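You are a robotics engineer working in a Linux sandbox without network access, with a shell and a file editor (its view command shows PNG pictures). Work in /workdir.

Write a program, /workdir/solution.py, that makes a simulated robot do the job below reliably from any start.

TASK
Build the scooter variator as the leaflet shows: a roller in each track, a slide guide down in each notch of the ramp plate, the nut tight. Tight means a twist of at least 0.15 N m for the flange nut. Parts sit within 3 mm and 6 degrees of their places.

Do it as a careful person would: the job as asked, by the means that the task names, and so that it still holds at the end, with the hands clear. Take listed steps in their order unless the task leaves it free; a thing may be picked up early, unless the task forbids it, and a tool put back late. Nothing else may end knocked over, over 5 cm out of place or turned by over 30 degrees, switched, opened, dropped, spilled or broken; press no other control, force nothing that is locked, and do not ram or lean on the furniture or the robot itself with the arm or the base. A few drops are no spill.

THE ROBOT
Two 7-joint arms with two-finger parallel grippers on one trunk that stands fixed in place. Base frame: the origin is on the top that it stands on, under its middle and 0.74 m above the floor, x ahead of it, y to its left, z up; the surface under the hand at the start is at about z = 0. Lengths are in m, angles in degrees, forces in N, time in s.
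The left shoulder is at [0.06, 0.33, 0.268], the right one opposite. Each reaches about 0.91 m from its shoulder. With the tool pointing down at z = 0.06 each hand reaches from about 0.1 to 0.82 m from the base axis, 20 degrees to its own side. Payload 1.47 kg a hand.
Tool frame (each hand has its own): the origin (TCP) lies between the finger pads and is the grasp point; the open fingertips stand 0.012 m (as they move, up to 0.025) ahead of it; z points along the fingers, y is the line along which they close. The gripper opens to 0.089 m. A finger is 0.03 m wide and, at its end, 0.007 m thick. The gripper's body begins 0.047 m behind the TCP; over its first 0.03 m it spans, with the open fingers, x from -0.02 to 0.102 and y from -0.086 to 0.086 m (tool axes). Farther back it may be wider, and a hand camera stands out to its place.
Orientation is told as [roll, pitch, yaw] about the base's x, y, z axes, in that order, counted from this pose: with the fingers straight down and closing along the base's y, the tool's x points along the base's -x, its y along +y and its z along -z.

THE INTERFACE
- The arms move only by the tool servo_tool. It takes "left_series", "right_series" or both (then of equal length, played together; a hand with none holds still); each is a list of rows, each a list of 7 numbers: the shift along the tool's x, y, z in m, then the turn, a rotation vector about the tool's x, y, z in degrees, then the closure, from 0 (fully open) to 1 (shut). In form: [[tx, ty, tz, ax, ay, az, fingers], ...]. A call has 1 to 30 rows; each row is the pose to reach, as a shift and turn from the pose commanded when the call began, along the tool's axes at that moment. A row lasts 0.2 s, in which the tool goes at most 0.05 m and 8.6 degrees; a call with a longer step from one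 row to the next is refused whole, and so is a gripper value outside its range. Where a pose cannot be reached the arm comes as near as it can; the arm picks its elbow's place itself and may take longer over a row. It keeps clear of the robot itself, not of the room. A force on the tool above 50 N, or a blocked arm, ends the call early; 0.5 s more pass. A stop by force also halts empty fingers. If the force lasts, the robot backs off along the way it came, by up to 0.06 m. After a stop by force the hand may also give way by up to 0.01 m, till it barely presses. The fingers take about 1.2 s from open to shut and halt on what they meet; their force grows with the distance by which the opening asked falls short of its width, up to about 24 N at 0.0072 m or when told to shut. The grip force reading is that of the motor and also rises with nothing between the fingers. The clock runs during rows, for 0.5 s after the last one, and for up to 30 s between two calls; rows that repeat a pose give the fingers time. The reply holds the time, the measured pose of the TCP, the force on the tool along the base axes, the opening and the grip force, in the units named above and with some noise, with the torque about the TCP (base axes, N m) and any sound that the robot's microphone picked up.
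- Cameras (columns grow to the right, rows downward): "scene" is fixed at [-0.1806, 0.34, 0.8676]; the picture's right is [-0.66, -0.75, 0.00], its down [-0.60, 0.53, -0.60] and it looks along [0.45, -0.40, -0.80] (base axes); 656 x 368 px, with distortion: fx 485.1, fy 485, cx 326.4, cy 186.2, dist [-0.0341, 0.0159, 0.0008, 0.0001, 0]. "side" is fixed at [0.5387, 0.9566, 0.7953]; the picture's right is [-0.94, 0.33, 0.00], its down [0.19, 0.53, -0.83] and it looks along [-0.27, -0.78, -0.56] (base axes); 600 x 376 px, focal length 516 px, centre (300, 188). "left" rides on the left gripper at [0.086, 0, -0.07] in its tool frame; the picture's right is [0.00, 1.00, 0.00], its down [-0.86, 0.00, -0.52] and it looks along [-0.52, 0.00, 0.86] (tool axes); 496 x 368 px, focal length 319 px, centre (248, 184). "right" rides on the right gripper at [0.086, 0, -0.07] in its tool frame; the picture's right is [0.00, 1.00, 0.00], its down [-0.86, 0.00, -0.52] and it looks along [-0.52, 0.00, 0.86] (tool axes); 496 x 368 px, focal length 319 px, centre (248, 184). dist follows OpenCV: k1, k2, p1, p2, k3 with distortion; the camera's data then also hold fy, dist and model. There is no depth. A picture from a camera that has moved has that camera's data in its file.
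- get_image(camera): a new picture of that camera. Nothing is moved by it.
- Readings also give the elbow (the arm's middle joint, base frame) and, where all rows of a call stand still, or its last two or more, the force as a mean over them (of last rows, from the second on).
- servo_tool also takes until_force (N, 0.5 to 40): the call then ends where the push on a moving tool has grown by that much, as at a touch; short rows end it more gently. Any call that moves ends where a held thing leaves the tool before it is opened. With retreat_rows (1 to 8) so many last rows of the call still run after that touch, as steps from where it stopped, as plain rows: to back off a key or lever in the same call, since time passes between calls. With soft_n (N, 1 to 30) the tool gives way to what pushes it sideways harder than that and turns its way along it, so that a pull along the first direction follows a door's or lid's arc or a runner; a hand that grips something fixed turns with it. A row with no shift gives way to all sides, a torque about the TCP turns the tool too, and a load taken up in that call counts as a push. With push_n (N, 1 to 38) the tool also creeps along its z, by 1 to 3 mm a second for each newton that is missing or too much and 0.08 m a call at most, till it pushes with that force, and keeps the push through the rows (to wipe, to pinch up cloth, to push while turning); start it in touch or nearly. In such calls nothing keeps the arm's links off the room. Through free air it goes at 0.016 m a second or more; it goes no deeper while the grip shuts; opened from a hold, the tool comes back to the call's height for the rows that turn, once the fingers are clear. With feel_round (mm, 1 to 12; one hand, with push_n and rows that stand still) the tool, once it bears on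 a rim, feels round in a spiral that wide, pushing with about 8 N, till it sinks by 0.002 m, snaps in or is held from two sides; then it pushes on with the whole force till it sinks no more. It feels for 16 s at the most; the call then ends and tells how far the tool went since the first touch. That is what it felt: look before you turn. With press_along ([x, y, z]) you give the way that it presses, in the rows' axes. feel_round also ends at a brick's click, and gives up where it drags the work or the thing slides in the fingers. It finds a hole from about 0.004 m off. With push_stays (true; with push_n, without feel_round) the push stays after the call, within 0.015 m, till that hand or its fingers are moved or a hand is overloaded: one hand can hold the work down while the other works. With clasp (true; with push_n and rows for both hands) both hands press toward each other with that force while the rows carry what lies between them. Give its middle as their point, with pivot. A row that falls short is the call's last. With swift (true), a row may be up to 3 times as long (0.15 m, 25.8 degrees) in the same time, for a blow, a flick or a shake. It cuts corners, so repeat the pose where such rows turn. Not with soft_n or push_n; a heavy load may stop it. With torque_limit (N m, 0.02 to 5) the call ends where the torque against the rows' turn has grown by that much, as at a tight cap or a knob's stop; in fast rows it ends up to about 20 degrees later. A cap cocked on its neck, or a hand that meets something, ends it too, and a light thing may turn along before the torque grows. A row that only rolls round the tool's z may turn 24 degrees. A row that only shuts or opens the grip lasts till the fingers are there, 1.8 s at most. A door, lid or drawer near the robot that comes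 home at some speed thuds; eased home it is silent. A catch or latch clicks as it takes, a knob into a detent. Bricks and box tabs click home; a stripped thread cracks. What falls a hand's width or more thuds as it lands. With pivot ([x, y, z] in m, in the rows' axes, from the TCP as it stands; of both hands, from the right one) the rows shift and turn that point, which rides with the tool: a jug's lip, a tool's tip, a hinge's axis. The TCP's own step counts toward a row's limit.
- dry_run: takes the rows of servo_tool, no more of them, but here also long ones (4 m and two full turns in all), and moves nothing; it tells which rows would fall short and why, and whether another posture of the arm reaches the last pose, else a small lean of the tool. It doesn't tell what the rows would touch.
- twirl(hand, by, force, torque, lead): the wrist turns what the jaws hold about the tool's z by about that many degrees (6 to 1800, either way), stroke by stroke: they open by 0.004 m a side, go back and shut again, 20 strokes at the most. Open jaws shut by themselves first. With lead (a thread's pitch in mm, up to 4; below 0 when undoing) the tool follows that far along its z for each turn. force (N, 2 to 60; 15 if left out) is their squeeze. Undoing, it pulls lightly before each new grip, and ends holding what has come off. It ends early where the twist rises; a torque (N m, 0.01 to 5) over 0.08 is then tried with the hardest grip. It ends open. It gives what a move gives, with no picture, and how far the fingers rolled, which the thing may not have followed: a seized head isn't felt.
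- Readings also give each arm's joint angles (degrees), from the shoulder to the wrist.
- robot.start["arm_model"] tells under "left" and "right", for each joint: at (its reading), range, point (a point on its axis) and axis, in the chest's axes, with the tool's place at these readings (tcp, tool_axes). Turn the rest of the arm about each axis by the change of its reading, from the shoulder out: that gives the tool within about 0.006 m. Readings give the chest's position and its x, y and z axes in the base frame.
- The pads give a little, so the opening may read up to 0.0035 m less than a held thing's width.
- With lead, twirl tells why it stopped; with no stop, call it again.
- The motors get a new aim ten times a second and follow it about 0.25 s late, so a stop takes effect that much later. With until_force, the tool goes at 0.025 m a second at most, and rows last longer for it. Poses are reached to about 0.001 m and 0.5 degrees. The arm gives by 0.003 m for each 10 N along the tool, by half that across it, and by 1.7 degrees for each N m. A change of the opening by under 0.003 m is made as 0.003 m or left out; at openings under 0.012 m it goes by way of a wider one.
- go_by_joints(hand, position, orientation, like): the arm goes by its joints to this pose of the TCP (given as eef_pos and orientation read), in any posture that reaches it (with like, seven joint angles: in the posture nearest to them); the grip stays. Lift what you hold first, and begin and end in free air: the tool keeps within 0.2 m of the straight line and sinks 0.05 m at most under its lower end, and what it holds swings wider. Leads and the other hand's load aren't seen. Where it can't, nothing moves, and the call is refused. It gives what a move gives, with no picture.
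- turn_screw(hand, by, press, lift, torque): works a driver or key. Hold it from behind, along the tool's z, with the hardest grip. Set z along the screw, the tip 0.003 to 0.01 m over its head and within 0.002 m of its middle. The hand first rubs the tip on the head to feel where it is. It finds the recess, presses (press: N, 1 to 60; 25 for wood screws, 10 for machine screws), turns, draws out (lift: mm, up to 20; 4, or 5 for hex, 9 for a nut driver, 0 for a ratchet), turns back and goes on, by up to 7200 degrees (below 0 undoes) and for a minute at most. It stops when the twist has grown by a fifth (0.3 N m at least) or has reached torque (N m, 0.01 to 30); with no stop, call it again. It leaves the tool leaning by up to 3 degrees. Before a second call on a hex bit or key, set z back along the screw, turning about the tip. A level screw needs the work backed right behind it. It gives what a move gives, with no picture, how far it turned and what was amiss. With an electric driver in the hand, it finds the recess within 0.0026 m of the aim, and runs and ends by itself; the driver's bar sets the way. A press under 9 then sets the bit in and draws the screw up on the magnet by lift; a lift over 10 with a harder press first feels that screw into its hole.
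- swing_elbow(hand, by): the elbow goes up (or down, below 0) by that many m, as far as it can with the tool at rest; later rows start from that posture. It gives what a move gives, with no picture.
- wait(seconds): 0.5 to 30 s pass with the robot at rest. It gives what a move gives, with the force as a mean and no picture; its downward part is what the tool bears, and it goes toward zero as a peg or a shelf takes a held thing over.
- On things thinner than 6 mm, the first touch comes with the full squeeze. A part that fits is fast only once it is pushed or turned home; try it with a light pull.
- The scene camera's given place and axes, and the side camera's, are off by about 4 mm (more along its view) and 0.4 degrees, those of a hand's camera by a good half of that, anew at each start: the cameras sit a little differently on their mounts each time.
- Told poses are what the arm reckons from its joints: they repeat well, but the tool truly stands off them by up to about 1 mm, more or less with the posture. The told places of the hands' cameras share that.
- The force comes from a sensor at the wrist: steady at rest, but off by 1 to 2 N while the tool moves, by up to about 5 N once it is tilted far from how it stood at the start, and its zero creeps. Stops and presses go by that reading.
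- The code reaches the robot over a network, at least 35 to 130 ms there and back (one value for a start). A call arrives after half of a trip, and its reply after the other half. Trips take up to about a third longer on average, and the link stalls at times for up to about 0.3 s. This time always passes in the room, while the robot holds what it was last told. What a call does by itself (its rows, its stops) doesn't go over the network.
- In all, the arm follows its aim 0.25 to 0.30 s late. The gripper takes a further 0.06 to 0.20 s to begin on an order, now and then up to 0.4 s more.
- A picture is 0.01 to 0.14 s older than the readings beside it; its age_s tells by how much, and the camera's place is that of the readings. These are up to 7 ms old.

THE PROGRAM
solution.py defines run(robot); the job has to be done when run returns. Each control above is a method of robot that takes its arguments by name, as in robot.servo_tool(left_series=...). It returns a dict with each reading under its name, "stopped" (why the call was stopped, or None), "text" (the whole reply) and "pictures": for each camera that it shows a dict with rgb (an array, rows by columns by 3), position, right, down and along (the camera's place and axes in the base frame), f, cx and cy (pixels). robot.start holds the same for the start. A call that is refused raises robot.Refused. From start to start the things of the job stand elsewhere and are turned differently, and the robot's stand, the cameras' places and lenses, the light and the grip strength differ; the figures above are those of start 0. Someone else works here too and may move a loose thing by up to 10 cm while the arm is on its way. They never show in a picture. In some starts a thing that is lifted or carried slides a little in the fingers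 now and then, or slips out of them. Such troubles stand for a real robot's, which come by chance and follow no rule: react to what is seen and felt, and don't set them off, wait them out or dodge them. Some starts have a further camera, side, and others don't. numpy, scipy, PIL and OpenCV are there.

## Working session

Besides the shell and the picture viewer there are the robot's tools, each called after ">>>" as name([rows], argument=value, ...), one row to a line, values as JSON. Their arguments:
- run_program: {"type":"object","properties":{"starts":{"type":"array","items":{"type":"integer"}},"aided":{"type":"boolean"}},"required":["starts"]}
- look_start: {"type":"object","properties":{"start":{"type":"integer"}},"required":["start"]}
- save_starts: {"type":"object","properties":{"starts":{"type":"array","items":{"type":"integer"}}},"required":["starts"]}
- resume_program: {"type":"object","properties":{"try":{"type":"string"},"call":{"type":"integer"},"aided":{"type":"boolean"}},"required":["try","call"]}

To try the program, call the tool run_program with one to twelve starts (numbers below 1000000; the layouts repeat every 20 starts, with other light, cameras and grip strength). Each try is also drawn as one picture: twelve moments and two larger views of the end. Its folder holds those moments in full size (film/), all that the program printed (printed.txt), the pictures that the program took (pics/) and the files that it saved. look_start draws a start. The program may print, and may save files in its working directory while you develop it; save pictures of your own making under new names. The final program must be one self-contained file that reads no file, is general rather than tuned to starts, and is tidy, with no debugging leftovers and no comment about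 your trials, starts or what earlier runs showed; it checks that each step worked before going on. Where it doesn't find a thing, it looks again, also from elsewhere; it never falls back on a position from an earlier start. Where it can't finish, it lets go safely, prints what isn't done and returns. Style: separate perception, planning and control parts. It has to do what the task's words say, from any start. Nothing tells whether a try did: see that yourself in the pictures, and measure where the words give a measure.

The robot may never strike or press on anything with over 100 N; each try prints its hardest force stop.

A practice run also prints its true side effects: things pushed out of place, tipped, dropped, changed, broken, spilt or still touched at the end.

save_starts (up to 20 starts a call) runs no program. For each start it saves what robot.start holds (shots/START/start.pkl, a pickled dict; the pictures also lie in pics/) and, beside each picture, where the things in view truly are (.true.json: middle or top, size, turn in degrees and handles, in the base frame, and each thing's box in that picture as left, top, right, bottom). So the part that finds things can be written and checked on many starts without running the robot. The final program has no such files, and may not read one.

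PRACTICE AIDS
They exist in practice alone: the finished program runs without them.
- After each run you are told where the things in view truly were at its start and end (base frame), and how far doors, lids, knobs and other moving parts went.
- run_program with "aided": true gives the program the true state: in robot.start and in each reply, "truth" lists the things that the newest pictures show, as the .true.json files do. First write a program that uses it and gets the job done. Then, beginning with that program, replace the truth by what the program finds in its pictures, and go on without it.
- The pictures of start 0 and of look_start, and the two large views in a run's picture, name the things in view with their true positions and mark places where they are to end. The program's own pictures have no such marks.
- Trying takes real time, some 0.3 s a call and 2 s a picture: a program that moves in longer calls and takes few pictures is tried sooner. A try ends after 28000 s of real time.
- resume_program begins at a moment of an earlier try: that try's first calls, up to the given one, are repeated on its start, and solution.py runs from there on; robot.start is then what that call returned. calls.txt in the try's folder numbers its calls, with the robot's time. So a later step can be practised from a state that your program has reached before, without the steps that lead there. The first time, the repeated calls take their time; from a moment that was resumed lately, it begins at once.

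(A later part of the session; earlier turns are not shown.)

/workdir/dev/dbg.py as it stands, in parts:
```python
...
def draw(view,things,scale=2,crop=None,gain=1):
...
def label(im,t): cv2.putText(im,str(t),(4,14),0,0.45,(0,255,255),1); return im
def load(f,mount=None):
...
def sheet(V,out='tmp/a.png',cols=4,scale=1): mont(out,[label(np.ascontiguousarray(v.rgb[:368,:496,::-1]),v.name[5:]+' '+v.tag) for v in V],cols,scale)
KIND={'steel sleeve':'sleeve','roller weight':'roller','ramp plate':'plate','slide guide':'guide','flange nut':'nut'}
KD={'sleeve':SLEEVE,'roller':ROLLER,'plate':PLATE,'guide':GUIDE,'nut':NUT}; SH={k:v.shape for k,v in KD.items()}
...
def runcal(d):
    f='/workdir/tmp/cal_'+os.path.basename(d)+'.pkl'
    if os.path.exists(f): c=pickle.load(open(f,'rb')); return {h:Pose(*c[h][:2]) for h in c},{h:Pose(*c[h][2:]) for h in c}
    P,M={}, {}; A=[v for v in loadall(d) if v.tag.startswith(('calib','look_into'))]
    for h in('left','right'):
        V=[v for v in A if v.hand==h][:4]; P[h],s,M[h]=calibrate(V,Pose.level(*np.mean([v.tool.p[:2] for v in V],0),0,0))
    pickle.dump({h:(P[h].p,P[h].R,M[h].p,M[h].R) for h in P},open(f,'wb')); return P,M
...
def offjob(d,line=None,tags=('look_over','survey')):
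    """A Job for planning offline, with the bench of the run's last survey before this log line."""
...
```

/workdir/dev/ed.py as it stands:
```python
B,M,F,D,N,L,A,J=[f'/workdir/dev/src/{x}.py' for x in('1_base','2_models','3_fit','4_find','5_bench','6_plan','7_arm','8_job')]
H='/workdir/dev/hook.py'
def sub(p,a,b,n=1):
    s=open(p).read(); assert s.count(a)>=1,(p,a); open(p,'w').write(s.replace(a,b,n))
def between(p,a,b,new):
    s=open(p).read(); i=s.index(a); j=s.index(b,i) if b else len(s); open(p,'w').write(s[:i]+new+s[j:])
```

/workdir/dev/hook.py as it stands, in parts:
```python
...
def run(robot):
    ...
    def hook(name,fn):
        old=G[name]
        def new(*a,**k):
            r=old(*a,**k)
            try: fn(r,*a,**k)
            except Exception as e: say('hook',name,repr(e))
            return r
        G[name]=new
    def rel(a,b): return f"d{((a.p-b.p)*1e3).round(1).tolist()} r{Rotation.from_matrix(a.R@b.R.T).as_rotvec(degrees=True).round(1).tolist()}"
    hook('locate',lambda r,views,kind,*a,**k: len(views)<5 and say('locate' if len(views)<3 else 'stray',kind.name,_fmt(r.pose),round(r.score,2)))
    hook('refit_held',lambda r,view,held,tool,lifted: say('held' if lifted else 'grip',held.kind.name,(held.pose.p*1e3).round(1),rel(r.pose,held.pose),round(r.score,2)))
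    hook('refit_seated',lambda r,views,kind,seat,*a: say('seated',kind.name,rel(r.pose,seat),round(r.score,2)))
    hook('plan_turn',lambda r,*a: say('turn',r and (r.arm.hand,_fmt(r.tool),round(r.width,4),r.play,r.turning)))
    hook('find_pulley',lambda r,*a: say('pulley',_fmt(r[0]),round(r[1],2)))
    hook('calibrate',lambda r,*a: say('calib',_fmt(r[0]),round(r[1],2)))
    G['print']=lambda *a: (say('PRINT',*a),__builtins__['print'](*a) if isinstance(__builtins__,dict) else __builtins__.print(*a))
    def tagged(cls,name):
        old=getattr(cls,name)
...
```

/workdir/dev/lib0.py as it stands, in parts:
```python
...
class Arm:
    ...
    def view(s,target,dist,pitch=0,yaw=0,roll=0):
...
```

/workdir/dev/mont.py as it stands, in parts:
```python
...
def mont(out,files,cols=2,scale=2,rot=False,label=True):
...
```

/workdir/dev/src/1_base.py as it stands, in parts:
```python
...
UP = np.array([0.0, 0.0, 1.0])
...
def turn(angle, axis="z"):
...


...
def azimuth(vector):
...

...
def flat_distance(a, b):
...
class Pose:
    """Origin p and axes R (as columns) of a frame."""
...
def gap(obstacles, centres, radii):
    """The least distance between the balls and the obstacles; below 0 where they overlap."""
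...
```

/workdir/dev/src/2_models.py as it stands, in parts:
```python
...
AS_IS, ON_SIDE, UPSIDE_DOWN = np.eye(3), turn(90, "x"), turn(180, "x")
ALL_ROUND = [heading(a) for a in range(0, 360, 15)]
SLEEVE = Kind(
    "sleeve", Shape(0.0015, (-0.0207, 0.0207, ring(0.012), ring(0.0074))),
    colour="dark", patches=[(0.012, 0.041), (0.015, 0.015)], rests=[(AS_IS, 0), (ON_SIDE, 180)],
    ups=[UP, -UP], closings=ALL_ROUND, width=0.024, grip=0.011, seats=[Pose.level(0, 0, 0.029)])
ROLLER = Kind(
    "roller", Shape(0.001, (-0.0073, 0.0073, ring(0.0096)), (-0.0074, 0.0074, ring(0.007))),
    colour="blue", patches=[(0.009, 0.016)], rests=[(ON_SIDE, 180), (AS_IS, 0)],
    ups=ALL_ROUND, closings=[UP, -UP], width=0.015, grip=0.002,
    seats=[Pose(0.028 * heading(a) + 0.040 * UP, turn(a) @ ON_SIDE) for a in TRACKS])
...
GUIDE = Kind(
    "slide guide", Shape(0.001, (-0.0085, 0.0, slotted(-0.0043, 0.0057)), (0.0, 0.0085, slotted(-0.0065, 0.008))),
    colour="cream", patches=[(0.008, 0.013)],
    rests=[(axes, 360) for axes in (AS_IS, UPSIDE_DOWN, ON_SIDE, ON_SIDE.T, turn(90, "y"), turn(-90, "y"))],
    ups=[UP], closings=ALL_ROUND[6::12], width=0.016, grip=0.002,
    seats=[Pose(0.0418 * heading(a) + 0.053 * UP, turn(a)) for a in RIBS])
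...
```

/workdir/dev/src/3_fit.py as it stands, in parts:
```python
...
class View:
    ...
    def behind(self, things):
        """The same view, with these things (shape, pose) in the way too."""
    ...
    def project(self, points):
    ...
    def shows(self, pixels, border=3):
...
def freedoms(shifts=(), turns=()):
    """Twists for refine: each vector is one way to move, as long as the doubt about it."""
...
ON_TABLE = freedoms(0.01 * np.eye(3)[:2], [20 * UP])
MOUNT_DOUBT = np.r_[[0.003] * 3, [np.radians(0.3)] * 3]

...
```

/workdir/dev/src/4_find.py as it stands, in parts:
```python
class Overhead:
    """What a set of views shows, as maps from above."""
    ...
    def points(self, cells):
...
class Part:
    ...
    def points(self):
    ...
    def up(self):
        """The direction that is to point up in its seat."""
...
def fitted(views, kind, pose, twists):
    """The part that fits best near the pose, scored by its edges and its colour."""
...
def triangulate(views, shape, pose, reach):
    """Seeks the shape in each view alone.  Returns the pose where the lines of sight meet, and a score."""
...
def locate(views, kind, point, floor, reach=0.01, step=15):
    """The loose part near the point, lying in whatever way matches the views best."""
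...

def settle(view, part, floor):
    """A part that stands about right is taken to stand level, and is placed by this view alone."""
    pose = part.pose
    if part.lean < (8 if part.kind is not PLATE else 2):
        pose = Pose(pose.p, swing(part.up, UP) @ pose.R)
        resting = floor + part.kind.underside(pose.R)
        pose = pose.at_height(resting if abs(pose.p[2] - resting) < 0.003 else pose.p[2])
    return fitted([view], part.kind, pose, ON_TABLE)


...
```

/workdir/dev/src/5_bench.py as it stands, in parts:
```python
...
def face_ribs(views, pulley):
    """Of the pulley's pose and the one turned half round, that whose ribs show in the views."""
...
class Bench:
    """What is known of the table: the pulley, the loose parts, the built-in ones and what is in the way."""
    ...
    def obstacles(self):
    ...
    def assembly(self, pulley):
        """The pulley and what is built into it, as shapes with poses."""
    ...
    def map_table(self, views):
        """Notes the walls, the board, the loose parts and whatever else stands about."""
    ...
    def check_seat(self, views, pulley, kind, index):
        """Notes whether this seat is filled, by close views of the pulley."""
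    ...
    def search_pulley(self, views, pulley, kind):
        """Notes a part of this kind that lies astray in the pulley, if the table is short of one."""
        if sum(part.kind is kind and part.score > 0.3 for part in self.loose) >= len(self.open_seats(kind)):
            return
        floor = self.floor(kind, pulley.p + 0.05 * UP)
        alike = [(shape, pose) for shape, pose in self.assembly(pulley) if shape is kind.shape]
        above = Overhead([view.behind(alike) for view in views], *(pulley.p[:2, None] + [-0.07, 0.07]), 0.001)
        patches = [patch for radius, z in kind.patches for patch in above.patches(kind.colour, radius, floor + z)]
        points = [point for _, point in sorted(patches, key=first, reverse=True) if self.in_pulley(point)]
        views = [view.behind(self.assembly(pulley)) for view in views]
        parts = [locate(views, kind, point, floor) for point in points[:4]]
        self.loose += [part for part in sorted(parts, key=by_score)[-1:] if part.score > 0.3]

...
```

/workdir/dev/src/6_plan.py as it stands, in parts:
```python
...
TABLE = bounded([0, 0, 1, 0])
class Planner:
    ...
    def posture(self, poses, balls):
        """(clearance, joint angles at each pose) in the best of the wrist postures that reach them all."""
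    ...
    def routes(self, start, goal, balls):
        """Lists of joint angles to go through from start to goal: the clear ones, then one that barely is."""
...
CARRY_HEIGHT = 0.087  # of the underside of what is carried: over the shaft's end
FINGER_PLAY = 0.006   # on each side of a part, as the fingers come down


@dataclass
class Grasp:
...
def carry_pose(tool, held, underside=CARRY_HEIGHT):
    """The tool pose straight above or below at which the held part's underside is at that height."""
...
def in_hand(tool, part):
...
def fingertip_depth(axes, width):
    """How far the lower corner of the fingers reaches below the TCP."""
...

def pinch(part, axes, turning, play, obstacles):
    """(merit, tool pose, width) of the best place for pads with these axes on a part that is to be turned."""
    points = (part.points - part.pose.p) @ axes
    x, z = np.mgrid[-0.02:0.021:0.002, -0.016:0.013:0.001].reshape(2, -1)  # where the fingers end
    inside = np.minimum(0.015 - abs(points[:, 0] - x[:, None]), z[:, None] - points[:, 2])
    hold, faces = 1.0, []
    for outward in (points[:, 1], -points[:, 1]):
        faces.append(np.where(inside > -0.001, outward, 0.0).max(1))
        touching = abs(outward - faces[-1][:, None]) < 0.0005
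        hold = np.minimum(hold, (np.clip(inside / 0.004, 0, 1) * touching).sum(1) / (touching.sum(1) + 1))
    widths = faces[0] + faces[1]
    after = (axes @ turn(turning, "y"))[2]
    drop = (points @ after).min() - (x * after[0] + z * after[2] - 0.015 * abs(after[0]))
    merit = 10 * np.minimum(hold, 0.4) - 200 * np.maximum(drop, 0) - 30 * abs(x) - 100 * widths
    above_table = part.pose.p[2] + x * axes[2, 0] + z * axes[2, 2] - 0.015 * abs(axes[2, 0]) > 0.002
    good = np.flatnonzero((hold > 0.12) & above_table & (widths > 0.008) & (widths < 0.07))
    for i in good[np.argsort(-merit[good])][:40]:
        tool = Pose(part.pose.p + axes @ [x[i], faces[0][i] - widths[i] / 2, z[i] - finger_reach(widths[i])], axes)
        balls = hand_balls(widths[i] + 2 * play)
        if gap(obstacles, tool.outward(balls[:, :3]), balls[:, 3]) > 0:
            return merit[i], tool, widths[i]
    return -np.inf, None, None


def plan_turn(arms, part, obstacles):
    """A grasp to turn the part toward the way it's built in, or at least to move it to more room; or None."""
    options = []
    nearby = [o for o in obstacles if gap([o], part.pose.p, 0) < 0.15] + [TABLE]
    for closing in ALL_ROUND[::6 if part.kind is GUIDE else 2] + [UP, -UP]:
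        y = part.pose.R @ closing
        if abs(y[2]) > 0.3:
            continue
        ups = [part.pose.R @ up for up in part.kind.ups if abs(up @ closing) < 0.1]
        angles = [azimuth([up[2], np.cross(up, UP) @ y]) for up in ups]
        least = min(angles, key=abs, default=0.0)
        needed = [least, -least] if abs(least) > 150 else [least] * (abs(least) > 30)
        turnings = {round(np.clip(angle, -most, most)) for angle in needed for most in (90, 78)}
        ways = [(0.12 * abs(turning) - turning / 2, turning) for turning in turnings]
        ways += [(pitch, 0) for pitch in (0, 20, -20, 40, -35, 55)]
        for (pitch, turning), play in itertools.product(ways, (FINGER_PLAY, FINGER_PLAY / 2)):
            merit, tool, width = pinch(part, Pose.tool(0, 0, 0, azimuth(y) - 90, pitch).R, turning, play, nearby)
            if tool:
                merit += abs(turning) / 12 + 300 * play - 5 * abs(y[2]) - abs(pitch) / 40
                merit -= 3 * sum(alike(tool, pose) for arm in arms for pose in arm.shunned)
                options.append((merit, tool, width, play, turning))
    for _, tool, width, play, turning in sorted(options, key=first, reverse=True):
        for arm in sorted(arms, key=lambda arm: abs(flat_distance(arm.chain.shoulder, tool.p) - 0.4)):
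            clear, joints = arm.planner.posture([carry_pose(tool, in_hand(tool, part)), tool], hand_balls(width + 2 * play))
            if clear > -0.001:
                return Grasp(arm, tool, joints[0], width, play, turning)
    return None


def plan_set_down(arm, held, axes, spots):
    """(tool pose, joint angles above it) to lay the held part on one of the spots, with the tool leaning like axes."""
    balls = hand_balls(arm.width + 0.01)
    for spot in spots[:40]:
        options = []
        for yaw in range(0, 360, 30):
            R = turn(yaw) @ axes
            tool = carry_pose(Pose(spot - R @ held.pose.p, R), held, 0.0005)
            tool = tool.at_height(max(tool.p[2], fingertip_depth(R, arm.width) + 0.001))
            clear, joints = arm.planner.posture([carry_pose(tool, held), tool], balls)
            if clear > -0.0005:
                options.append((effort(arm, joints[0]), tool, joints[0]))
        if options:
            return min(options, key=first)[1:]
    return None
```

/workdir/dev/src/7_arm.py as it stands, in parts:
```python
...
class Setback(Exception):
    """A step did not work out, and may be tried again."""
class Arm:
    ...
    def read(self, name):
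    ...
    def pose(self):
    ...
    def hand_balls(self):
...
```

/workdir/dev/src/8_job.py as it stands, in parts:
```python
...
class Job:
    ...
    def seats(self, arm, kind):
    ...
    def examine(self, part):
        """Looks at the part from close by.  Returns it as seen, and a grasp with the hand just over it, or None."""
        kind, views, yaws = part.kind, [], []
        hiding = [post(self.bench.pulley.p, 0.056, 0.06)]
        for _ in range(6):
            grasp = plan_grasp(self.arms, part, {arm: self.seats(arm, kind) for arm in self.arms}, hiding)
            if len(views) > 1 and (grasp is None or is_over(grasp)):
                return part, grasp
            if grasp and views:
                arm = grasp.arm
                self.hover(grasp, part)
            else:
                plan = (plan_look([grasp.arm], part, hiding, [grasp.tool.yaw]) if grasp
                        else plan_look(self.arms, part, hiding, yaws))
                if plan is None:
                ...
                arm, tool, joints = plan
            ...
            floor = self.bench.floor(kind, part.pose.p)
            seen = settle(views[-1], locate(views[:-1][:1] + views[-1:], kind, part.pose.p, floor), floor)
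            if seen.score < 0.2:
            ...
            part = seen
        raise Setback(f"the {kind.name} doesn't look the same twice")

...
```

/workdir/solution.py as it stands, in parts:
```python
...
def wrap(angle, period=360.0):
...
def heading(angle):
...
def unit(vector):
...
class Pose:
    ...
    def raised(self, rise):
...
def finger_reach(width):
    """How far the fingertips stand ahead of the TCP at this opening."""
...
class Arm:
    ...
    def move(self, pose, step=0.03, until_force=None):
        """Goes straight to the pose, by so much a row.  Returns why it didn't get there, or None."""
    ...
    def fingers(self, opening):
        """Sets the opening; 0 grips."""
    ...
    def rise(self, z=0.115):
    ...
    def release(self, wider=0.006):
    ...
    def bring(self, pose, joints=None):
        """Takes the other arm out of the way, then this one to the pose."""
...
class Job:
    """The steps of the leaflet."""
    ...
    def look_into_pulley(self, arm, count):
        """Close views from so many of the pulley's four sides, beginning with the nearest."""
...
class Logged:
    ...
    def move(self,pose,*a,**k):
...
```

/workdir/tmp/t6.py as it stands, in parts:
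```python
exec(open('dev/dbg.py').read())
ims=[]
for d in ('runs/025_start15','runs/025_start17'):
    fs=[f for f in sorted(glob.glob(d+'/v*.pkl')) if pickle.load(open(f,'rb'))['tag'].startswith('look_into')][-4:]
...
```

View /workdir/tmp/a.png

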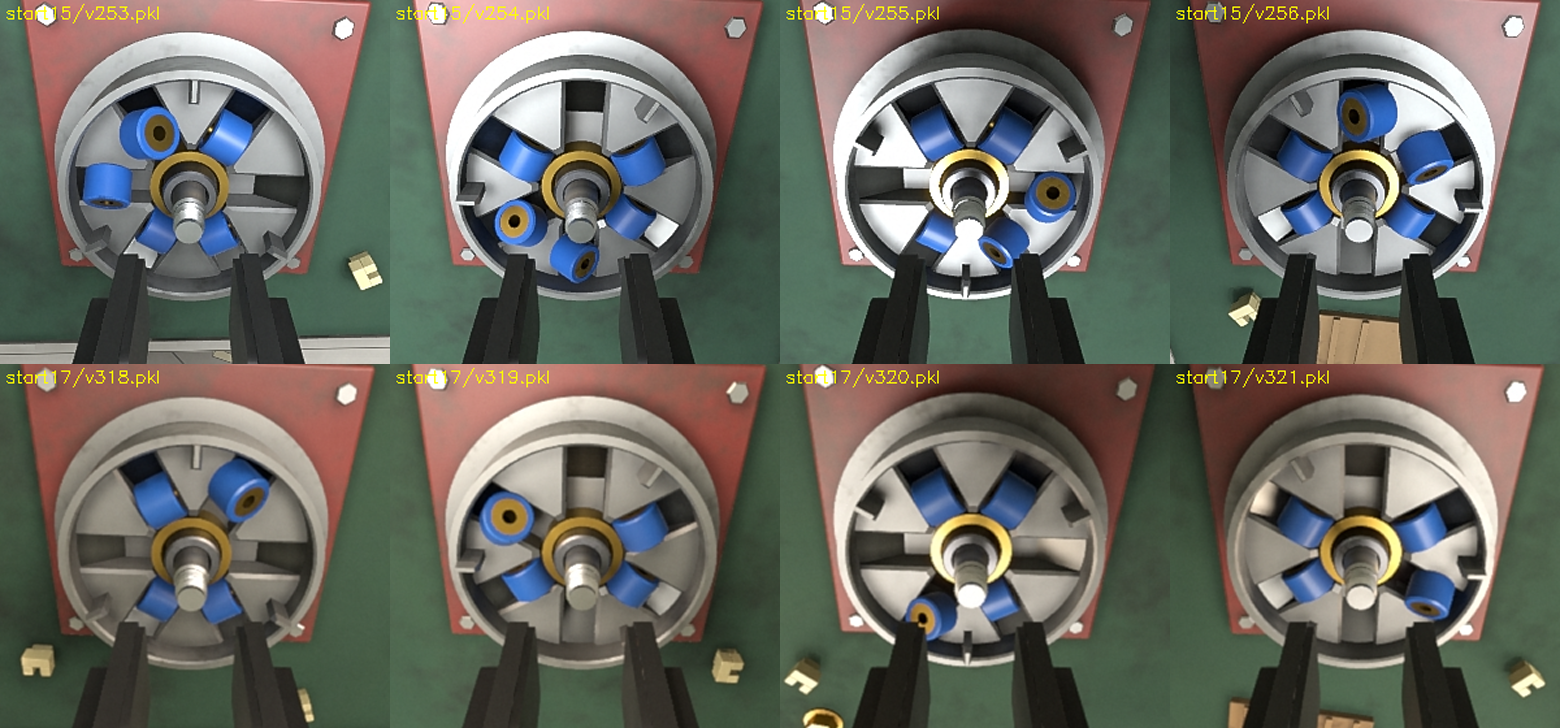

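```bash
cd /workdir && cat > tmp/ed1.py <<'E'
exec(open('dev/ed.py').read())
sub(F,'''MOUNT_DOUBT =''','''ANYHOW = freedoms(0.003 * np.eye(3), 15 * np.eye(3))
MOUNT_DOUBT =''')
sub(D,'def settle(','''def locate_leaning(views, kind, point):
    """The part near the point that leans on something, as it matches two or more views best."""
    level = [turn(yaw) @ axes for axes, period in kind.rests for yaw in range(0, period or 1, 30)]
    leans = [turn(yaw) @ turn(25, "x") @ turn(-yaw) for yaw in range(0, 360, 60)]
    options = [triangulate(views, kind.shape, Pose(point, lean @ axes), 0.006) for lean in leans for axes in level]
    parts = [fitted(views, kind, pose, ANYHOW) for pose, _ in sorted(options, key=second)[-8:]]
    return max((fitted(views, kind, part.pose, ANYHOW) for part in sorted(parts, key=by_score)[-3:]), key=by_score)


def settle(''')
E
python3 tmp/ed1.py; cat > tmp/t7.py <<'E'
exec(open('dev/dbg.py').read())
ims=[]
for d in ('runs/025_start15','runs/025_start17'):
    P,Mt=runcal(d)
    fs=[f for f in sorted(glob.glob(d+'/v*.pkl')) if pickle.load(open(f,'rb'))['tag'].startswith('look_into')]
    for grp in (fs[-4:],fs[-8:-4]):
        V=[load(f,Mt) for f in grp]; pul=face_ribs(V,P[V[0].hand]); b=Bench([]); b.pulley=pul; b.built[SLEEVE,0]=SLEEVE.seats[0]
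        for i in range(6): b.check_seat(V,pul,ROLLER,i)
        T={tuple(t['centre']):t for v in V for t in v.truth if t['name']=='roller weight' and t['centre'][2]>0.042}
        print(d,len(b.built)-1,[(t['centre'],t['yaw'],t['tilt']) for t in T.values()])
        kind=ROLLER; floor=0.044
        alike = [(shape, pose) for shape, pose in b.assembly(pul) if shape is kind.shape]
        above = Overhead([view.behind(alike) for view in V], *(pul.p[:2, None] + [-0.07, 0.07]), 0.001)
        patches = [patch for radius, z in kind.patches for patch in above.patches(kind.colour, radius, floor + z)]
        W=[v.behind(b.assembly(pul)) for v in V]
        for s,pt in sorted(patches,key=first,reverse=True)[:4]:
            t=time.time(); a=locate(W,kind,pt,floor); t1=time.time(); c=locate_leaning(W,kind,a.pose.p)
            print('  ',round(s,2),pt,round(a.score,2),a.pose.p,'|',round(c.score,2),c.pose.p,round(c.lean),f'{t1-t:.1f} {time.time()-t1:.1f}s')
            if len(ims)<8: ims+= [draw(w,[(kind.shape,c.pose)],3,90) for w in W[:2]]
mont('tmp/a.png',ims,8,1)
E
python3 tmp/t7.py
```

```text
runs/025_start15 3 [([0.353, -0.045, 0.047], 43.0, 135), ([0.329, -0.027, 0.047], -17.0, 135)]
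   0.47 [ 0.3289 -0.0322  0.06  ] 0.23 [ 0.3293 -0.0256  0.0441] | 0.57 [ 0.3288 -0.0261  0.047 ] 48 0.4 1.0s
   0.22 [0.3169 0.0148 0.06  ] 0.2 [0.3185 0.0117 0.0469] | 0.27 [0.322  0.0111 0.0403] 14 0.5 1.0s
runs/025_start15 3 [([0.353, -0.045, 0.047], 43.0, 135), ([0.329, -0.027, 0.047], -17.0, 135)]
   0.46 [ 0.3277 -0.0331  0.06  ] 0.28 [ 0.3289 -0.0274  0.0475] | 0.46 [ 0.3286 -0.027   0.0472] 42 0.4 1.0s
runs/025_start17 3 [([0.323, 0.007, 0.047], 159.0, 142)]
   0.4 [0.319 0.004 0.06 ] 0.24 [0.3235 0.0077 0.0454] | 0.47 [0.3232 0.007  0.0465] 55 0.6 1.0s
runs/025_start17 3 [([0.323, 0.007, 0.047], 159.0, 142)]
   0.44 [0.3188 0.0043 0.06  ] 0.18 [0.3233 0.0074 0.0453] | 0.45 [0.323  0.0068 0.0468] 55 0.7 1.0s
```

```bash
cd /workdir && cat > tmp/ed1.py <<'E'
exec(open('dev/ed.py').read())
sub(D,'def settle(','''def identify(views, kind, point, floor):
    """The part near the point in close views: lying level, unless it clearly leans."""
    level = locate(views, kind, point, floor)
    if len(views) < 2 or level.score > 0.4:
        return level
    leaning = locate_leaning(views, kind, level.pose.p)
    return leaning if leaning.score > 1.15 * level.score else level


def settle(''')
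sub(N,'above.patches(kind.colour, radius, floor + z)]','above.patches(kind.colour, radius, floor + z / 2)]')
sub(N,'''        parts = [locate(views, kind, point, floor) for point in points[:4]]
        self.loose += [part for part in sorted(parts, key=by_score)[-1:] if part.score > 0.3]''','''        parts = [identify(views, kind, point, floor) for point in points[:4]]
        self.loose += [part for part in sorted(parts, key=by_score)[-1:] if part.score > 0.3]''')
between(J,'            seen = settle(','        raise Setback(f"the {kind.name} doesn\'t look','''            seen = settle(views[-1], identify(views[:-1][:1] + views[-1:], kind, part.pose.p, floor), floor)
            if seen.score > 0.2:
                part = seen
            elif len(views) > 1:
                self.bench.mistaken.append(part)
                raise Setback(f"the {kind.name} isn't where it was seen")
''')
between(L,'def plan_turn(','def plan_set_down','''def ways_to_turn(part):
    """(yaw, pitch, turning) of hands that close on the part's faces, and can turn it toward standing right."""
    for closing in ALL_ROUND[::6 if part.kind is GUIDE else 2] + [UP, -UP]:
        y = part.pose.R @ closing
        if abs(y[2]) < 0.3:
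            ups = [part.pose.R @ up for up in part.kind.ups if abs(up @ closing) < 0.1]
            least = min((azimuth([up[2], np.cross(up, UP) @ y]) for up in ups), key=abs, default=0.0)
            needed = [least, -least] if abs(least) > 150 else [least] * (abs(least) > 30)
            for turning in {round(np.clip(angle, -most, most)) for angle in needed for most in (90, 78)}:
                yield azimuth(y) - 90, 0.12 * abs(turning) - turning / 2, turning
            yield from itertools.product([azimuth(y) - 90], PITCHES, [0])


def plan_turn(arms, part, obstacles):
    """A grasp to turn the part toward the way it's built in, or at least to move it to more room; or None."""
    nearby = [obstacle for obstacle in obstacles if gap([obstacle], part.pose.p, 0) < 0.15] + [TABLE]
    for ways in (ways_to_turn(part), itertools.product(range(0, 360, 15), PITCHES, [0])):
        options = []
        for (yaw, pitch, turning), play in itertools.product(ways, (FINGER_PLAY, FINGER_PLAY / 2)):
            merit, tool, width = pinch(part, Pose.tool(0, 0, 0, yaw, pitch).R, turning, play, nearby)
            if tool:
                merit += abs(turning) / 12 + 300 * play - abs(pitch) / 40
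                merit -= 3 * sum(alike(tool, pose) for arm in arms for pose in arm.shunned)
                options.append((merit, tool, width, play, turning))
        for _, tool, width, play, turning in sorted(options, key=first, reverse=True):
            poses = [carry_pose(tool, in_hand(tool, part)), tool]
            for arm in sorted(arms, key=lambda arm: abs(flat_distance(arm.chain.shoulder, tool.p) - 0.4)):
                clear, joints = arm.planner.posture(poses, hand_balls(width + 2 * play))
                if clear > -0.001 and next(arm.planner.routes(arm.joints, joints[0], arm.hand_balls()), None):
                    return Grasp(arm, tool, joints[0], width, play, turning)
    return None


''')
sub(L,'''FINGER_PLAY = 0.006   # on each side of a part, as the fingers come down
''','''FINGER_PLAY = 0.006   # on each side of a part, as the fingers come down
PITCHES = (0, 20, -20, 40, -35, 55)  # by which a hand may lean to get at a part
''')
sub(H,"""hook('locate',lambda r,views,kind,*a,**k: len(views)<5""","""hook('identify',lambda r,views,kind,*a,**k: len(views)<5""")
E
python3 tmp/ed1.py; cat > tmp/t8.py <<'E'
exec(open('dev/dbg.py').read())
def show(job,part):
    t=time.time(); g=plan_turn(job.arms,part,job.bench.obstacles())
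    if not g: return f'NONE {time.time()-t:.1f}s'
    pitch=np.degrees(np.arctan2(g.tool.R[2,0],-g.tool.R[2,2]))
    return f'T{g.arm.hand[0]} yaw{g.tool.yaw:.0f} p{pitch:.0f} t{g.turning} w{g.width*1e3:.0f} play{g.play} low{(g.tool.p[2]-fingertip_depth(g.tool.R,g.width))*1e3:.1f} inhand{in_hand(g.tool,part).pose.p*1e3} {time.time()-t:.1f}s'
for d in ('runs/025_start15','runs/025_start17'):
    job=offjob(d); P,Mt=runcal(d); b=job.bench
    fs=[f for f in sorted(glob.glob(d+'/v*.pkl')) if pickle.load(open(f,'rb'))['tag'].startswith('look_into')]
    V=[load(f,Mt) for f in fs[-4:]]; pul=b.pulley=face_ribs(V,P[V[0].hand]); b.built[SLEEVE,0]=SLEEVE.seats[0]
    for i in range(6): b.check_seat(V,pul,ROLLER,i)
    b.map_table(job.views); b.search_pulley(V,pul,ROLLER)
    rollers=[p for p in b.loose if p.kind is ROLLER]
    if d.endswith('15'): rollers+=[locate_leaning([v.behind(b.assembly(pul)) for v in V],ROLLER,np.array([0.353,-0.045,0.047])),Part(ROLLER,Pose(np.array([0.516,0.507,0.0096]),turn(-138)@ON_SIDE))]
    else: rollers+=[Part(ROLLER,Pose(np.array([0.042,0.063,0.0096]),turn(-153)@ON_SIDE))]
    for p in rollers:
        b.loose=[q for q in b.loose if q is not p]; print(d[-2:],p.pose.p,round(p.score,2),round(p.lean),round(gap(b.fixed,p.pose.p*[1,1,0],0),3),show(job,p))
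    ims=[label(draw(v,[(ROLLER.shape,rollers[-1].pose)],1),v.name[-8:]) for v in job.views if v.shows(v.project(rollers[-1].pose.p))]
    mont(f'tmp/b{d[-2:]}.png',ims[:4],4,1)
E
python3 tmp/t8.py; python3 -c "
import cv2,numpy as np
a,b=[cv2.imread(f'/workdir/tmp/b{n}.png') for n in (15,17)]; w=max(a.shape[1],b.shape[1]); cv2.imwrite('/workdir/tmp/a.png',np.vstack([cv2.copyMakeBorder(x,0,0,0,w-x.shape[1],0) for x in (a,b)]))"
```

```text
15 [ 0.3288 -0.0261  0.0469] 0.57 48 0.126 NONE 4.0s
15 [ 0.3533 -0.044   0.047 ] 0.61 43 0.107 NONE 4.4s
15 [0.516  0.507  0.0096] 1.0 0 -0.01 NONE 2.8s
17 [0.1305 0.317  0.0097] 0.51 1 0.251 Tl yaw-189 p-35 t0 w15 play0.006 low3.4 inhand[ 4.     -0.0207 24.9793] 0.4s
17 [0.3233 0.007  0.0464] 0.47 55 0.153 NONE 4.2s
17 [0.042  0.063  0.0096] 1.0 0 0.019 Tr yaw27 p40 t0 w15 play0.006 low2.0 inhand[-2.      0.     25.9767] 0.4s
```

View /workdir/tmp/a.png

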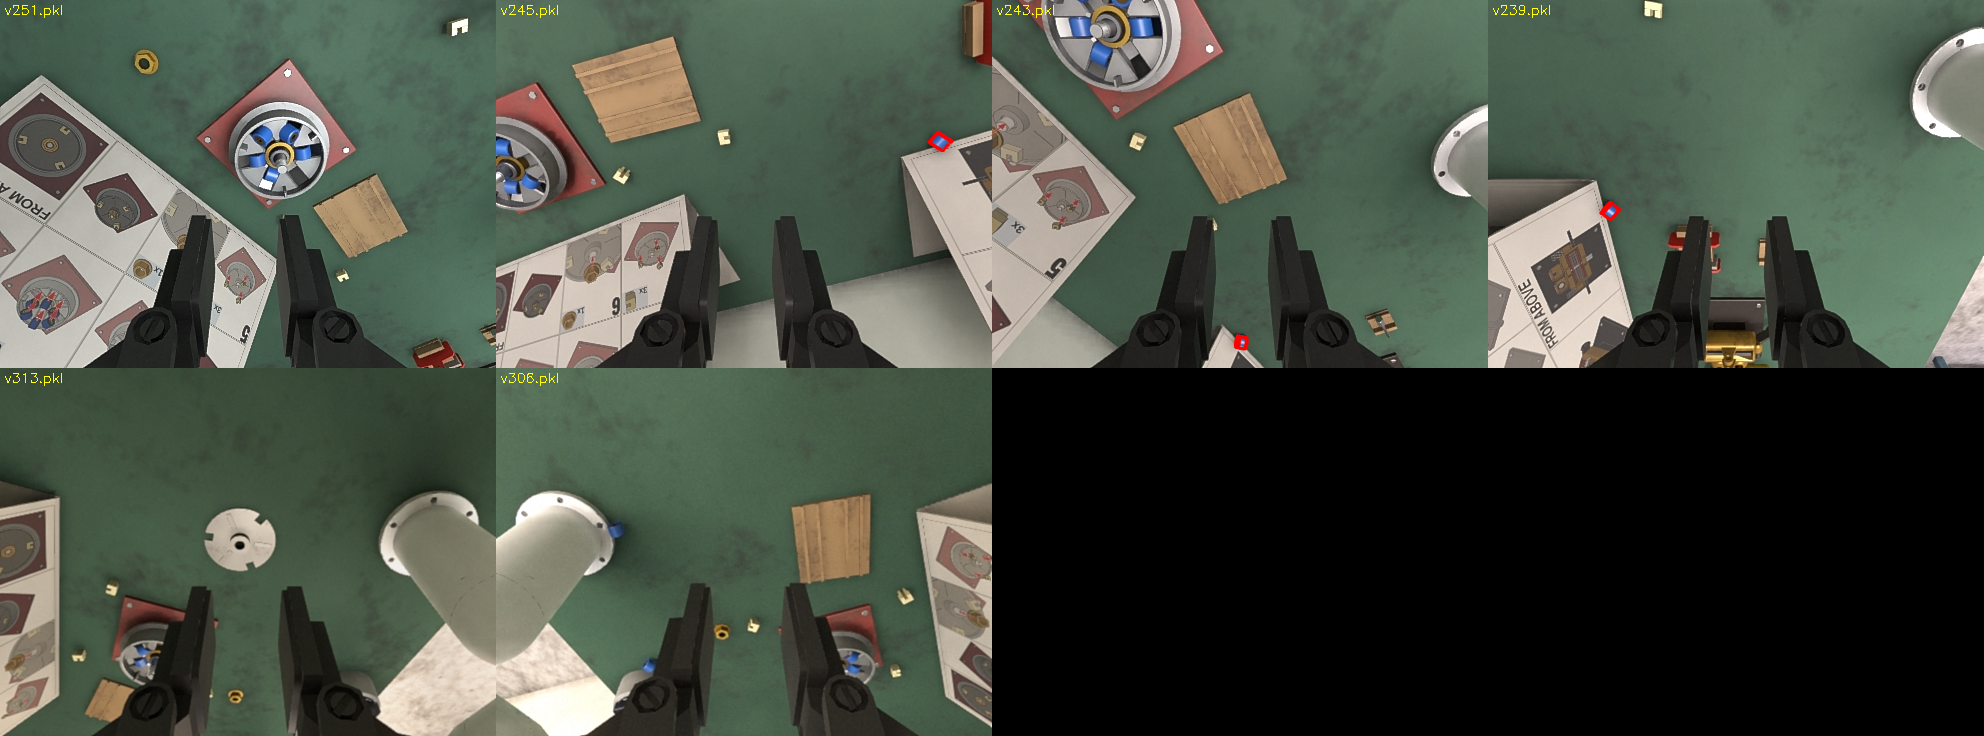

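```bash
cd /workdir && sed -n '613,616p' runs/025_start15/log.txt | cut -c1-90; cat > dev/res.py <<'E'

# resume helper (development only): a Job at a moment of an earlier try
def resumed(robot,d):
    import pickle,types
    n=int(d.split('start')[-1]); st=dict(pickle.load(open(f'/workdir/shots/{n%20}/start.pkl','rb'))); now=robot.start
    c=pickle.load(open('/workdir/tmp/cal_'+d+'.pkl','rb'))
    job=Job(types.SimpleNamespace(start=st,Refused=robot.Refused))
    now=robot.wait(seconds=0.5)
    for a in job.arms:
        a.robot=robot; a.reading=now; a.aim=a.pose; a.opening=a.width; a.mount=Pose(*c[a.hand][2:]); job.pulley[a]=job.bench.pulley=Pose(*c[a.hand][:2])
    return job
def true_parts(robot,arm,name):
    return [(t['centre'],t['yaw'],t['tilt']) for t in robot.get_image(camera=arm.hand)['truth'] if t['name']==name]
E
cat > tmp/x1.py <<'E'
def run(robot):
    job=resumed(robot,'025_start15'); arm=job.arms[0]; b=job.bench
    V=job.look_into_pulley(arm,4); pul=face_ribs(V,job.pulley[arm]); b.built[SLEEVE,0]=SLEEVE.seats[0]
    for i in range(6): b.check_seat(V,pul,ROLLER,i)
    W=[v.behind(b.assembly(pul)) for v in V]
    for pt in ([0.3288,-0.0261,0.047],[0.353,-0.045,0.047]):
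        p=locate_leaning(W,ROLLER,np.array(pt)); ax=p.pose.R[:,2]; az=azimuth(ax); out=unit((p.pose.p-pul.p)*[1,1,0])
        yaw=min((az-90,az+90),key=lambda y:abs(wrap(y-arm.aim.yaw))); x=heading(yaw)
        c=p.pose.p-x*((p.pose.p-pul.p)@x-np.sign(out@x)*0.028)
        arm.bring(Pose.tool(*c[:2],0.12,yaw)); arm.fingers(0.028)
        arm.move(Pose.tool(*c[:2],0.09,yaw)); s=arm.move(Pose.tool(*c[:2],0.069,yaw),0.002,4); print('down',arm.pose.p[2]-0.025,bool(s))
        arm.move(arm.aim.raised(0.001)); arm.fingers(0); print('w',arm.width,arm.read('wrist_force')); arm.move(arm.aim.raised(0.04)); print('w',arm.width,[t for t in true_parts(robot,arm,'roller weight') if t[0][2]>0.042])
        if arm.width>0.005:
            arm.bring(Pose.tool(0.25,0.1,0.12,yaw)); arm.move(Pose.tool(0.25,0.1,0.04,yaw),until_force=4); arm.release()
E
cat dev/src/[1-9]*.py dev/res.py tmp/x1.py > solution.py
```

```text
   # seated roller d[0.2, 0.1, -0.0] r[0.1, 0.0, 1.7] 0.45
   # seated roller d[-1.0, 1.1, -0.2] r[-0.3, -0.2, 1.3] 0.09
   # seated roller d[0.4, 1.4, -0.2] r[0.0, -0.1, -0.6] 0.1
   # seated roller d[-1.0, -0.1, 0.2] r[0.7, -0.5, -0.9] 0.51
```

```bash
cd /workdir && sed -n '609,612p' runs/025_start15/log.txt | cut -c1-90
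```

```text
422 t=767.5 go_by r [0.355, -0.0095, 0.1348] [0.0, -0.1, 2.4] F[0.0, 0.5, 0.0] w=0.0248 J[
423 picture 148 right look_into_pulley
   # seated roller d[-0.4, 0.1, 0.3] r[-0.4, -0.3, -1.2] 0.59
   # seated roller d[0.1, -1.6, -0.6] r[0.0, -0.3, 2.2] 0.11
```

>>> resume_program(try="025_start15", call=422, aided=true)

```text
start 15: the program ran to its end; ended at 807 s after 26 calls; force stops 0; side effects: none; picture: runs/026_start15/film.png
truly, at the start (base frame, m): steel sleeve middle [0.235, 0.012, 0.021], turned 3.0 degrees; roller weight middle [0.31, 0.22, 0.016], turned -6.0 degrees; roller weight middle [0.306, 0.176, 0.016], turned -6.0 degrees; roller weight middle [0.301, 0.132, 0.016], turned -6.0 degrees; roller weight middle [0.367, 0.214, 0.016], turned 174.0 degrees; roller weight middle [0.363, 0.17, 0.016], turned 174.0 degrees; roller weight middle [0.358, 0.127, 0.016], turned 174.0 degrees; ramp plate middle [0.253, -0.265, 0.007], turned -156.0 degrees; slide guide middle [0.124, 0.005, 0.009], turned 67.0 degrees; slide guide middle [0.423, 0.097, 0.009], turned 123.0 degrees; slide guide middle [0.417, 0.25, 0.009], turned 81.0 degrees; flange nut middle [0.409, -0.187, 0.006], turned -64.0 degrees; leaflet middle [0.593, -0.041, 0.133], turned -86.0 degrees; roller board middle [0.334, 0.173, 0.004], turned -96.0 degrees; new brake pad middle [0.395, 0.556, 0.031], turned -90.0 degrees
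truly, at the end (base frame, m): steel sleeve middle [0.355, -0.01, 0.029], turned 44.0 degrees; roller weight middle [0.379, -0.024, 0.04], turned -30.0 degrees; roller weight middle [0.353, -0.045, 0.047], turned 43.0 degrees; roller weight middle [0.379, 0.004, 0.04], turned 29.0 degrees; roller weight middle [0.516, 0.507, 0.01], turned -138.0 degrees; roller weight middle [0.329, -0.027, 0.047], turned -17.0 degrees; roller weight middle [0.331, 0.004, 0.04], turned 152.0 degrees; ramp plate middle [0.253, -0.265, 0.007], turned -156.0 degrees; slide guide middle [0.124, 0.005, 0.009], turned 67.0 degrees; slide guide middle [0.423, 0.097, 0.009], turned 123.0 degrees; slide guide middle [0.417, 0.25, 0.009], turned 81.0 degrees; flange nut middle [0.409, -0.187, 0.006], turned -64.0 degrees; leaflet middle [0.593, -0.041, 0.133], turned -86.0 degrees; roller board middle [0.334, 0.173, 0.004], turned -96.0 degrees
down 0.0546 True
w 0.0 [ 0.4 -0.6  2.8]
w 0.0 [([0.353, -0.045, 0.047], 43.0, 135), ([0.329, -0.027, 0.047], -20.0, 138)]
down 0.0574 True
w 0.0 [0.  0.2 0.1]
w 0.0 [([0.353, -0.045, 0.047], 43.0, 135), ([0.329, -0.027, 0.047], -17.0, 135)]
```

```bash
cd /workdir && cat > tmp/x1.py <<'E'
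def run(robot):
    job=resumed(robot,'025_start15'); arm=job.arms[0]; b=job.bench
    V=job.look_into_pulley(arm,4); pul=face_ribs(V,job.pulley[arm]); b.built[SLEEVE,0]=SLEEVE.seats[0]
    for i in range(6): b.check_seat(V,pul,ROLLER,i)
    W=[v.behind(b.assembly(pul)) for v in V]; arm.fingers(0)
    for pt,sg in (([0.353,-0.045,0.047],1),([0.3288,-0.0261,0.047],-1)):
        p=locate_leaning(W,ROLLER,np.array(pt)); ax=p.pose.R[:,2]*np.sign(p.pose.R[2,2]); d=sg*unit(ax*[1,1,0]); az=azimuth(d); out=unit((p.pose.p-pul.p)*[1,1,0])
        yaw=min((az-90,az+90),key=lambda y:abs(wrap(y-arm.aim.yaw))); x=heading(yaw)
        top=p.points[p.points[:,2].argmax()]; c=top-x*((top-pul.p)@x-np.sign(out@x)*0.026); print('axis',round(az),'out',round(azimuth(out)),top)
        z=0.0562+finger_reach(0); a=c-0.014*d; e=c+0.008*d
        arm.bring(Pose.tool(*a[:2],0.12,yaw)); s=arm.move(Pose.tool(*a[:2],z,yaw),until_force=4); print('down',arm.pose.p[2]-finger_reach(0),bool(s))
        s=arm.move(Pose.tool(*e[:2],z,yaw),0.004,6); print('push',bool(s),(arm.pose.p-c)@d); arm.rise(); print([t for t in true_parts(robot,arm,'roller weight') if 0.03<t[0][2] and t[0][1]<-0.01 and t[0][0]<0.37])
E
cat dev/src/[1-9]*.py dev/res.py tmp/x1.py > solution.py
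```

```text
(no output)
```

>>> resume_program(try="025_start15", call=422, aided=true)

```text
start 15: the program ran to its end; ended at 807 s after 21 calls; force stops 0; side effects: none; picture: runs/027_start15/film.png
truly, at the start (base frame, m): steel sleeve middle [0.235, 0.012, 0.021], turned 3.0 degrees; roller weight middle [0.31, 0.22, 0.016], turned -6.0 degrees; roller weight middle [0.306, 0.176, 0.016], turned -6.0 degrees; roller weight middle [0.301, 0.132, 0.016], turned -6.0 degrees; roller weight middle [0.367, 0.214, 0.016], turned 174.0 degrees; roller weight middle [0.363, 0.17, 0.016], turned 174.0 degrees; roller weight middle [0.358, 0.127, 0.016], turned 174.0 degrees; ramp plate middle [0.253, -0.265, 0.007], turned -156.0 degrees; slide guide middle [0.124, 0.005, 0.009], turned 67.0 degrees; slide guide middle [0.423, 0.097, 0.009], turned 123.0 degrees; slide guide middle [0.417, 0.25, 0.009], turned 81.0 degrees; flange nut middle [0.409, -0.187, 0.006], turned -64.0 degrees; leaflet middle [0.593, -0.041, 0.133], turned -86.0 degrees; roller board middle [0.334, 0.173, 0.004], turned -96.0 degrees; new brake pad middle [0.395, 0.556, 0.031], turned -90.0 degrees
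truly, at the end (base frame, m): steel sleeve middle [0.355, -0.01, 0.029], turned 44.0 degrees; roller weight middle [0.379, -0.024, 0.04], turned -30.0 degrees; roller weight middle [0.353, -0.045, 0.047], turned 43.0 degrees; roller weight middle [0.379, 0.004, 0.04], turned 29.0 degrees; roller weight middle [0.516, 0.507, 0.01], turned -138.0 degrees; roller weight middle [0.329, -0.027, 0.047], turned -15.0 degrees; roller weight middle [0.331, 0.004, 0.04], turned 152.0 degrees; ramp plate middle [0.253, -0.265, 0.007], turned -156.0 degrees; slide guide middle [0.124, 0.005, 0.009], turned 67.0 degrees; slide guide middle [0.423, 0.097, 0.009], turned 123.0 degrees; slide guide middle [0.417, 0.25, 0.009], turned 81.0 degrees; flange nut middle [0.409, -0.187, 0.006], turned -64.0 degrees; roller board middle [0.334, 0.173, 0.004], turned -96.0 degrees; leaflet middle [0.593, -0.041, 0.133], turned -86.0 degrees
axis 0 out -93 [ 0.3520983  -0.04524514  0.05884347]
down 0.05724136013499786 False
push True -0.00817331511443605
[([0.353, -0.045, 0.047], 43.0, 135), ([0.329, -0.027, 0.047], -17.0, 135)]
axis -60 out -147 [ 0.3295998  -0.02793976  0.05873051]
down 0.05634136013499786 False
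push True 0.004466947347324511
[([0.353, -0.045, 0.047], 43.0, 135), ([0.329, -0.027, 0.047], -15.0, 132)]
```

```bash
cd /workdir && cat > tmp/t9.py <<'E'
exec(open('dev/dbg.py').read())
import inspect
src=open('dev/src/6_plan.py').read(); src=src[src.index('def pinch('):src.index('def ways_to_turn')].replace('balls[:, 3]) > 0','balls[:, 3]) > PEN').replace('[:40]','[:400]').replace('hold > 0.12','hold > HOLD').replace('return merit[i], tool, widths[i]','return merit[i], tool, widths[i], hold[i]').replace('None, None','None, None, 0'); exec(src)
cases=[]
for d in ('runs/025_start15','runs/025_start17'):
    job=offjob(d); P,Mt=runcal(d); b=job.bench
    fs=[f for f in sorted(glob.glob(d+'/v*.pkl')) if pickle.load(open(f,'rb'))['tag'].startswith('look_into')]
    V=[load(f,Mt) for f in fs[-4:]]; pul=b.pulley=face_ribs(V,P[V[0].hand]); b.built[SLEEVE,0]=SLEEVE.seats[0]
    for i in range(6): b.check_seat(V,pul,ROLLER,i)
    for pt in ([[0.353,-0.045,0.047],[0.329,-0.027,0.047]] if d.endswith('15') else [[0.323,0.007,0.047]]):
        p=locate_leaning([v.behind(b.assembly(pul)) for v in V],ROLLER,np.array(pt)); near=[o for o in b.obstacles() if gap([o],p.pose.p,0)<0.15]+[TABLE]; out=azimuth(p.pose.p-pul.p)
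        for PEN,HOLD in ((0,0.12),(-0.0015,0.12),(-0.0015,0.02)):
            R=[]
            for yaw in range(0,360,15):
                for pitch in (0,20,-20,35,-35):
                    m,tool,w,h=pinch(p,Pose.tool(0,0,0,out+yaw,pitch).R,0,0.002,near)
                    if tool: R.append((round(m,1),yaw,pitch,round(w*1e3),round(h,2),round((tool.p[2]-fingertip_depth(tool.R,w))*1e3,1)))
            print(pt,PEN,HOLD,len(R),[tuple(map(float,r)) for r in sorted(R)[::-1][:4]])
E
python3 tmp/t9.py
```

```text
[0.353, -0.045, 0.047] 0 0.12 2 [(-1.3, 195.0, -20.0, 24.0, 0.15, 43.9), (-1.3, 15.0, 20.0, 24.0, 0.15, 43.9)]
[0.353, -0.045, 0.047] -0.0015 0.12 6 [(1.2, 195.0, -20.0, 24.0, 0.39, 42.3), (1.2, 15.0, 20.0, 24.0, 0.39, 42.3), (0.0, 180.0, -20.0, 24.0, 0.28, 42.3), (0.0, 0.0, 20.0, 24.0, 0.28, 42.3)]
[0.353, -0.045, 0.047] -0.0015 0.02 12 [(1.2, 195.0, -20.0, 24.0, 0.39, 42.3), (1.2, 15.0, 20.0, 24.0, 0.39, 42.3), (0.0, 180.0, -20.0, 24.0, 0.28, 42.3), (0.0, 0.0, 20.0, 24.0, 0.28, 42.3)]
[0.329, -0.027, 0.047] 0 0.12 2 [(-1.3, 345.0, 35.0, 24.0, 0.15, 43.9), (-1.3, 165.0, -35.0, 24.0, 0.15, 43.9)]
[0.329, -0.027, 0.047] -0.0015 0.12 12 [(1.3, 180.0, -20.0, 24.0, 0.45, 42.4), (1.3, 0.0, 20.0, 24.0, 0.45, 42.4), (1.2, 345.0, 35.0, 24.0, 0.41, 41.9), (1.2, 165.0, -35.0, 24.0, 0.41, 41.9)]
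[0.329, -0.027, 0.047] -0.0015 0.02 24 [(1.3, 180.0, -20.0, 24.0, 0.45, 42.4), (1.3, 0.0, 20.0, 24.0, 0.45, 42.4), (1.2, 345.0, 35.0, 24.0, 0.41, 41.9), (1.2, 165.0, -35.0, 24.0, 0.41, 41.9)]
[0.323, 0.007, 0.047] 0 0.12 0 []
[0.323, 0.007, 0.047] -0.0015 0.12 2 [(-1.5, 195.0, -20.0, 24.0, 0.13, 43.2), (-1.5, 15.0, 20.0, 24.0, 0.13, 43.2)]
[0.323, 0.007, 0.047] -0.0015 0.02 2 [(-1.5, 195.0, -20.0, 24.0, 0.13, 43.2), (-1.5, 15.0, 20.0, 24.0, 0.13, 43.2)]
```

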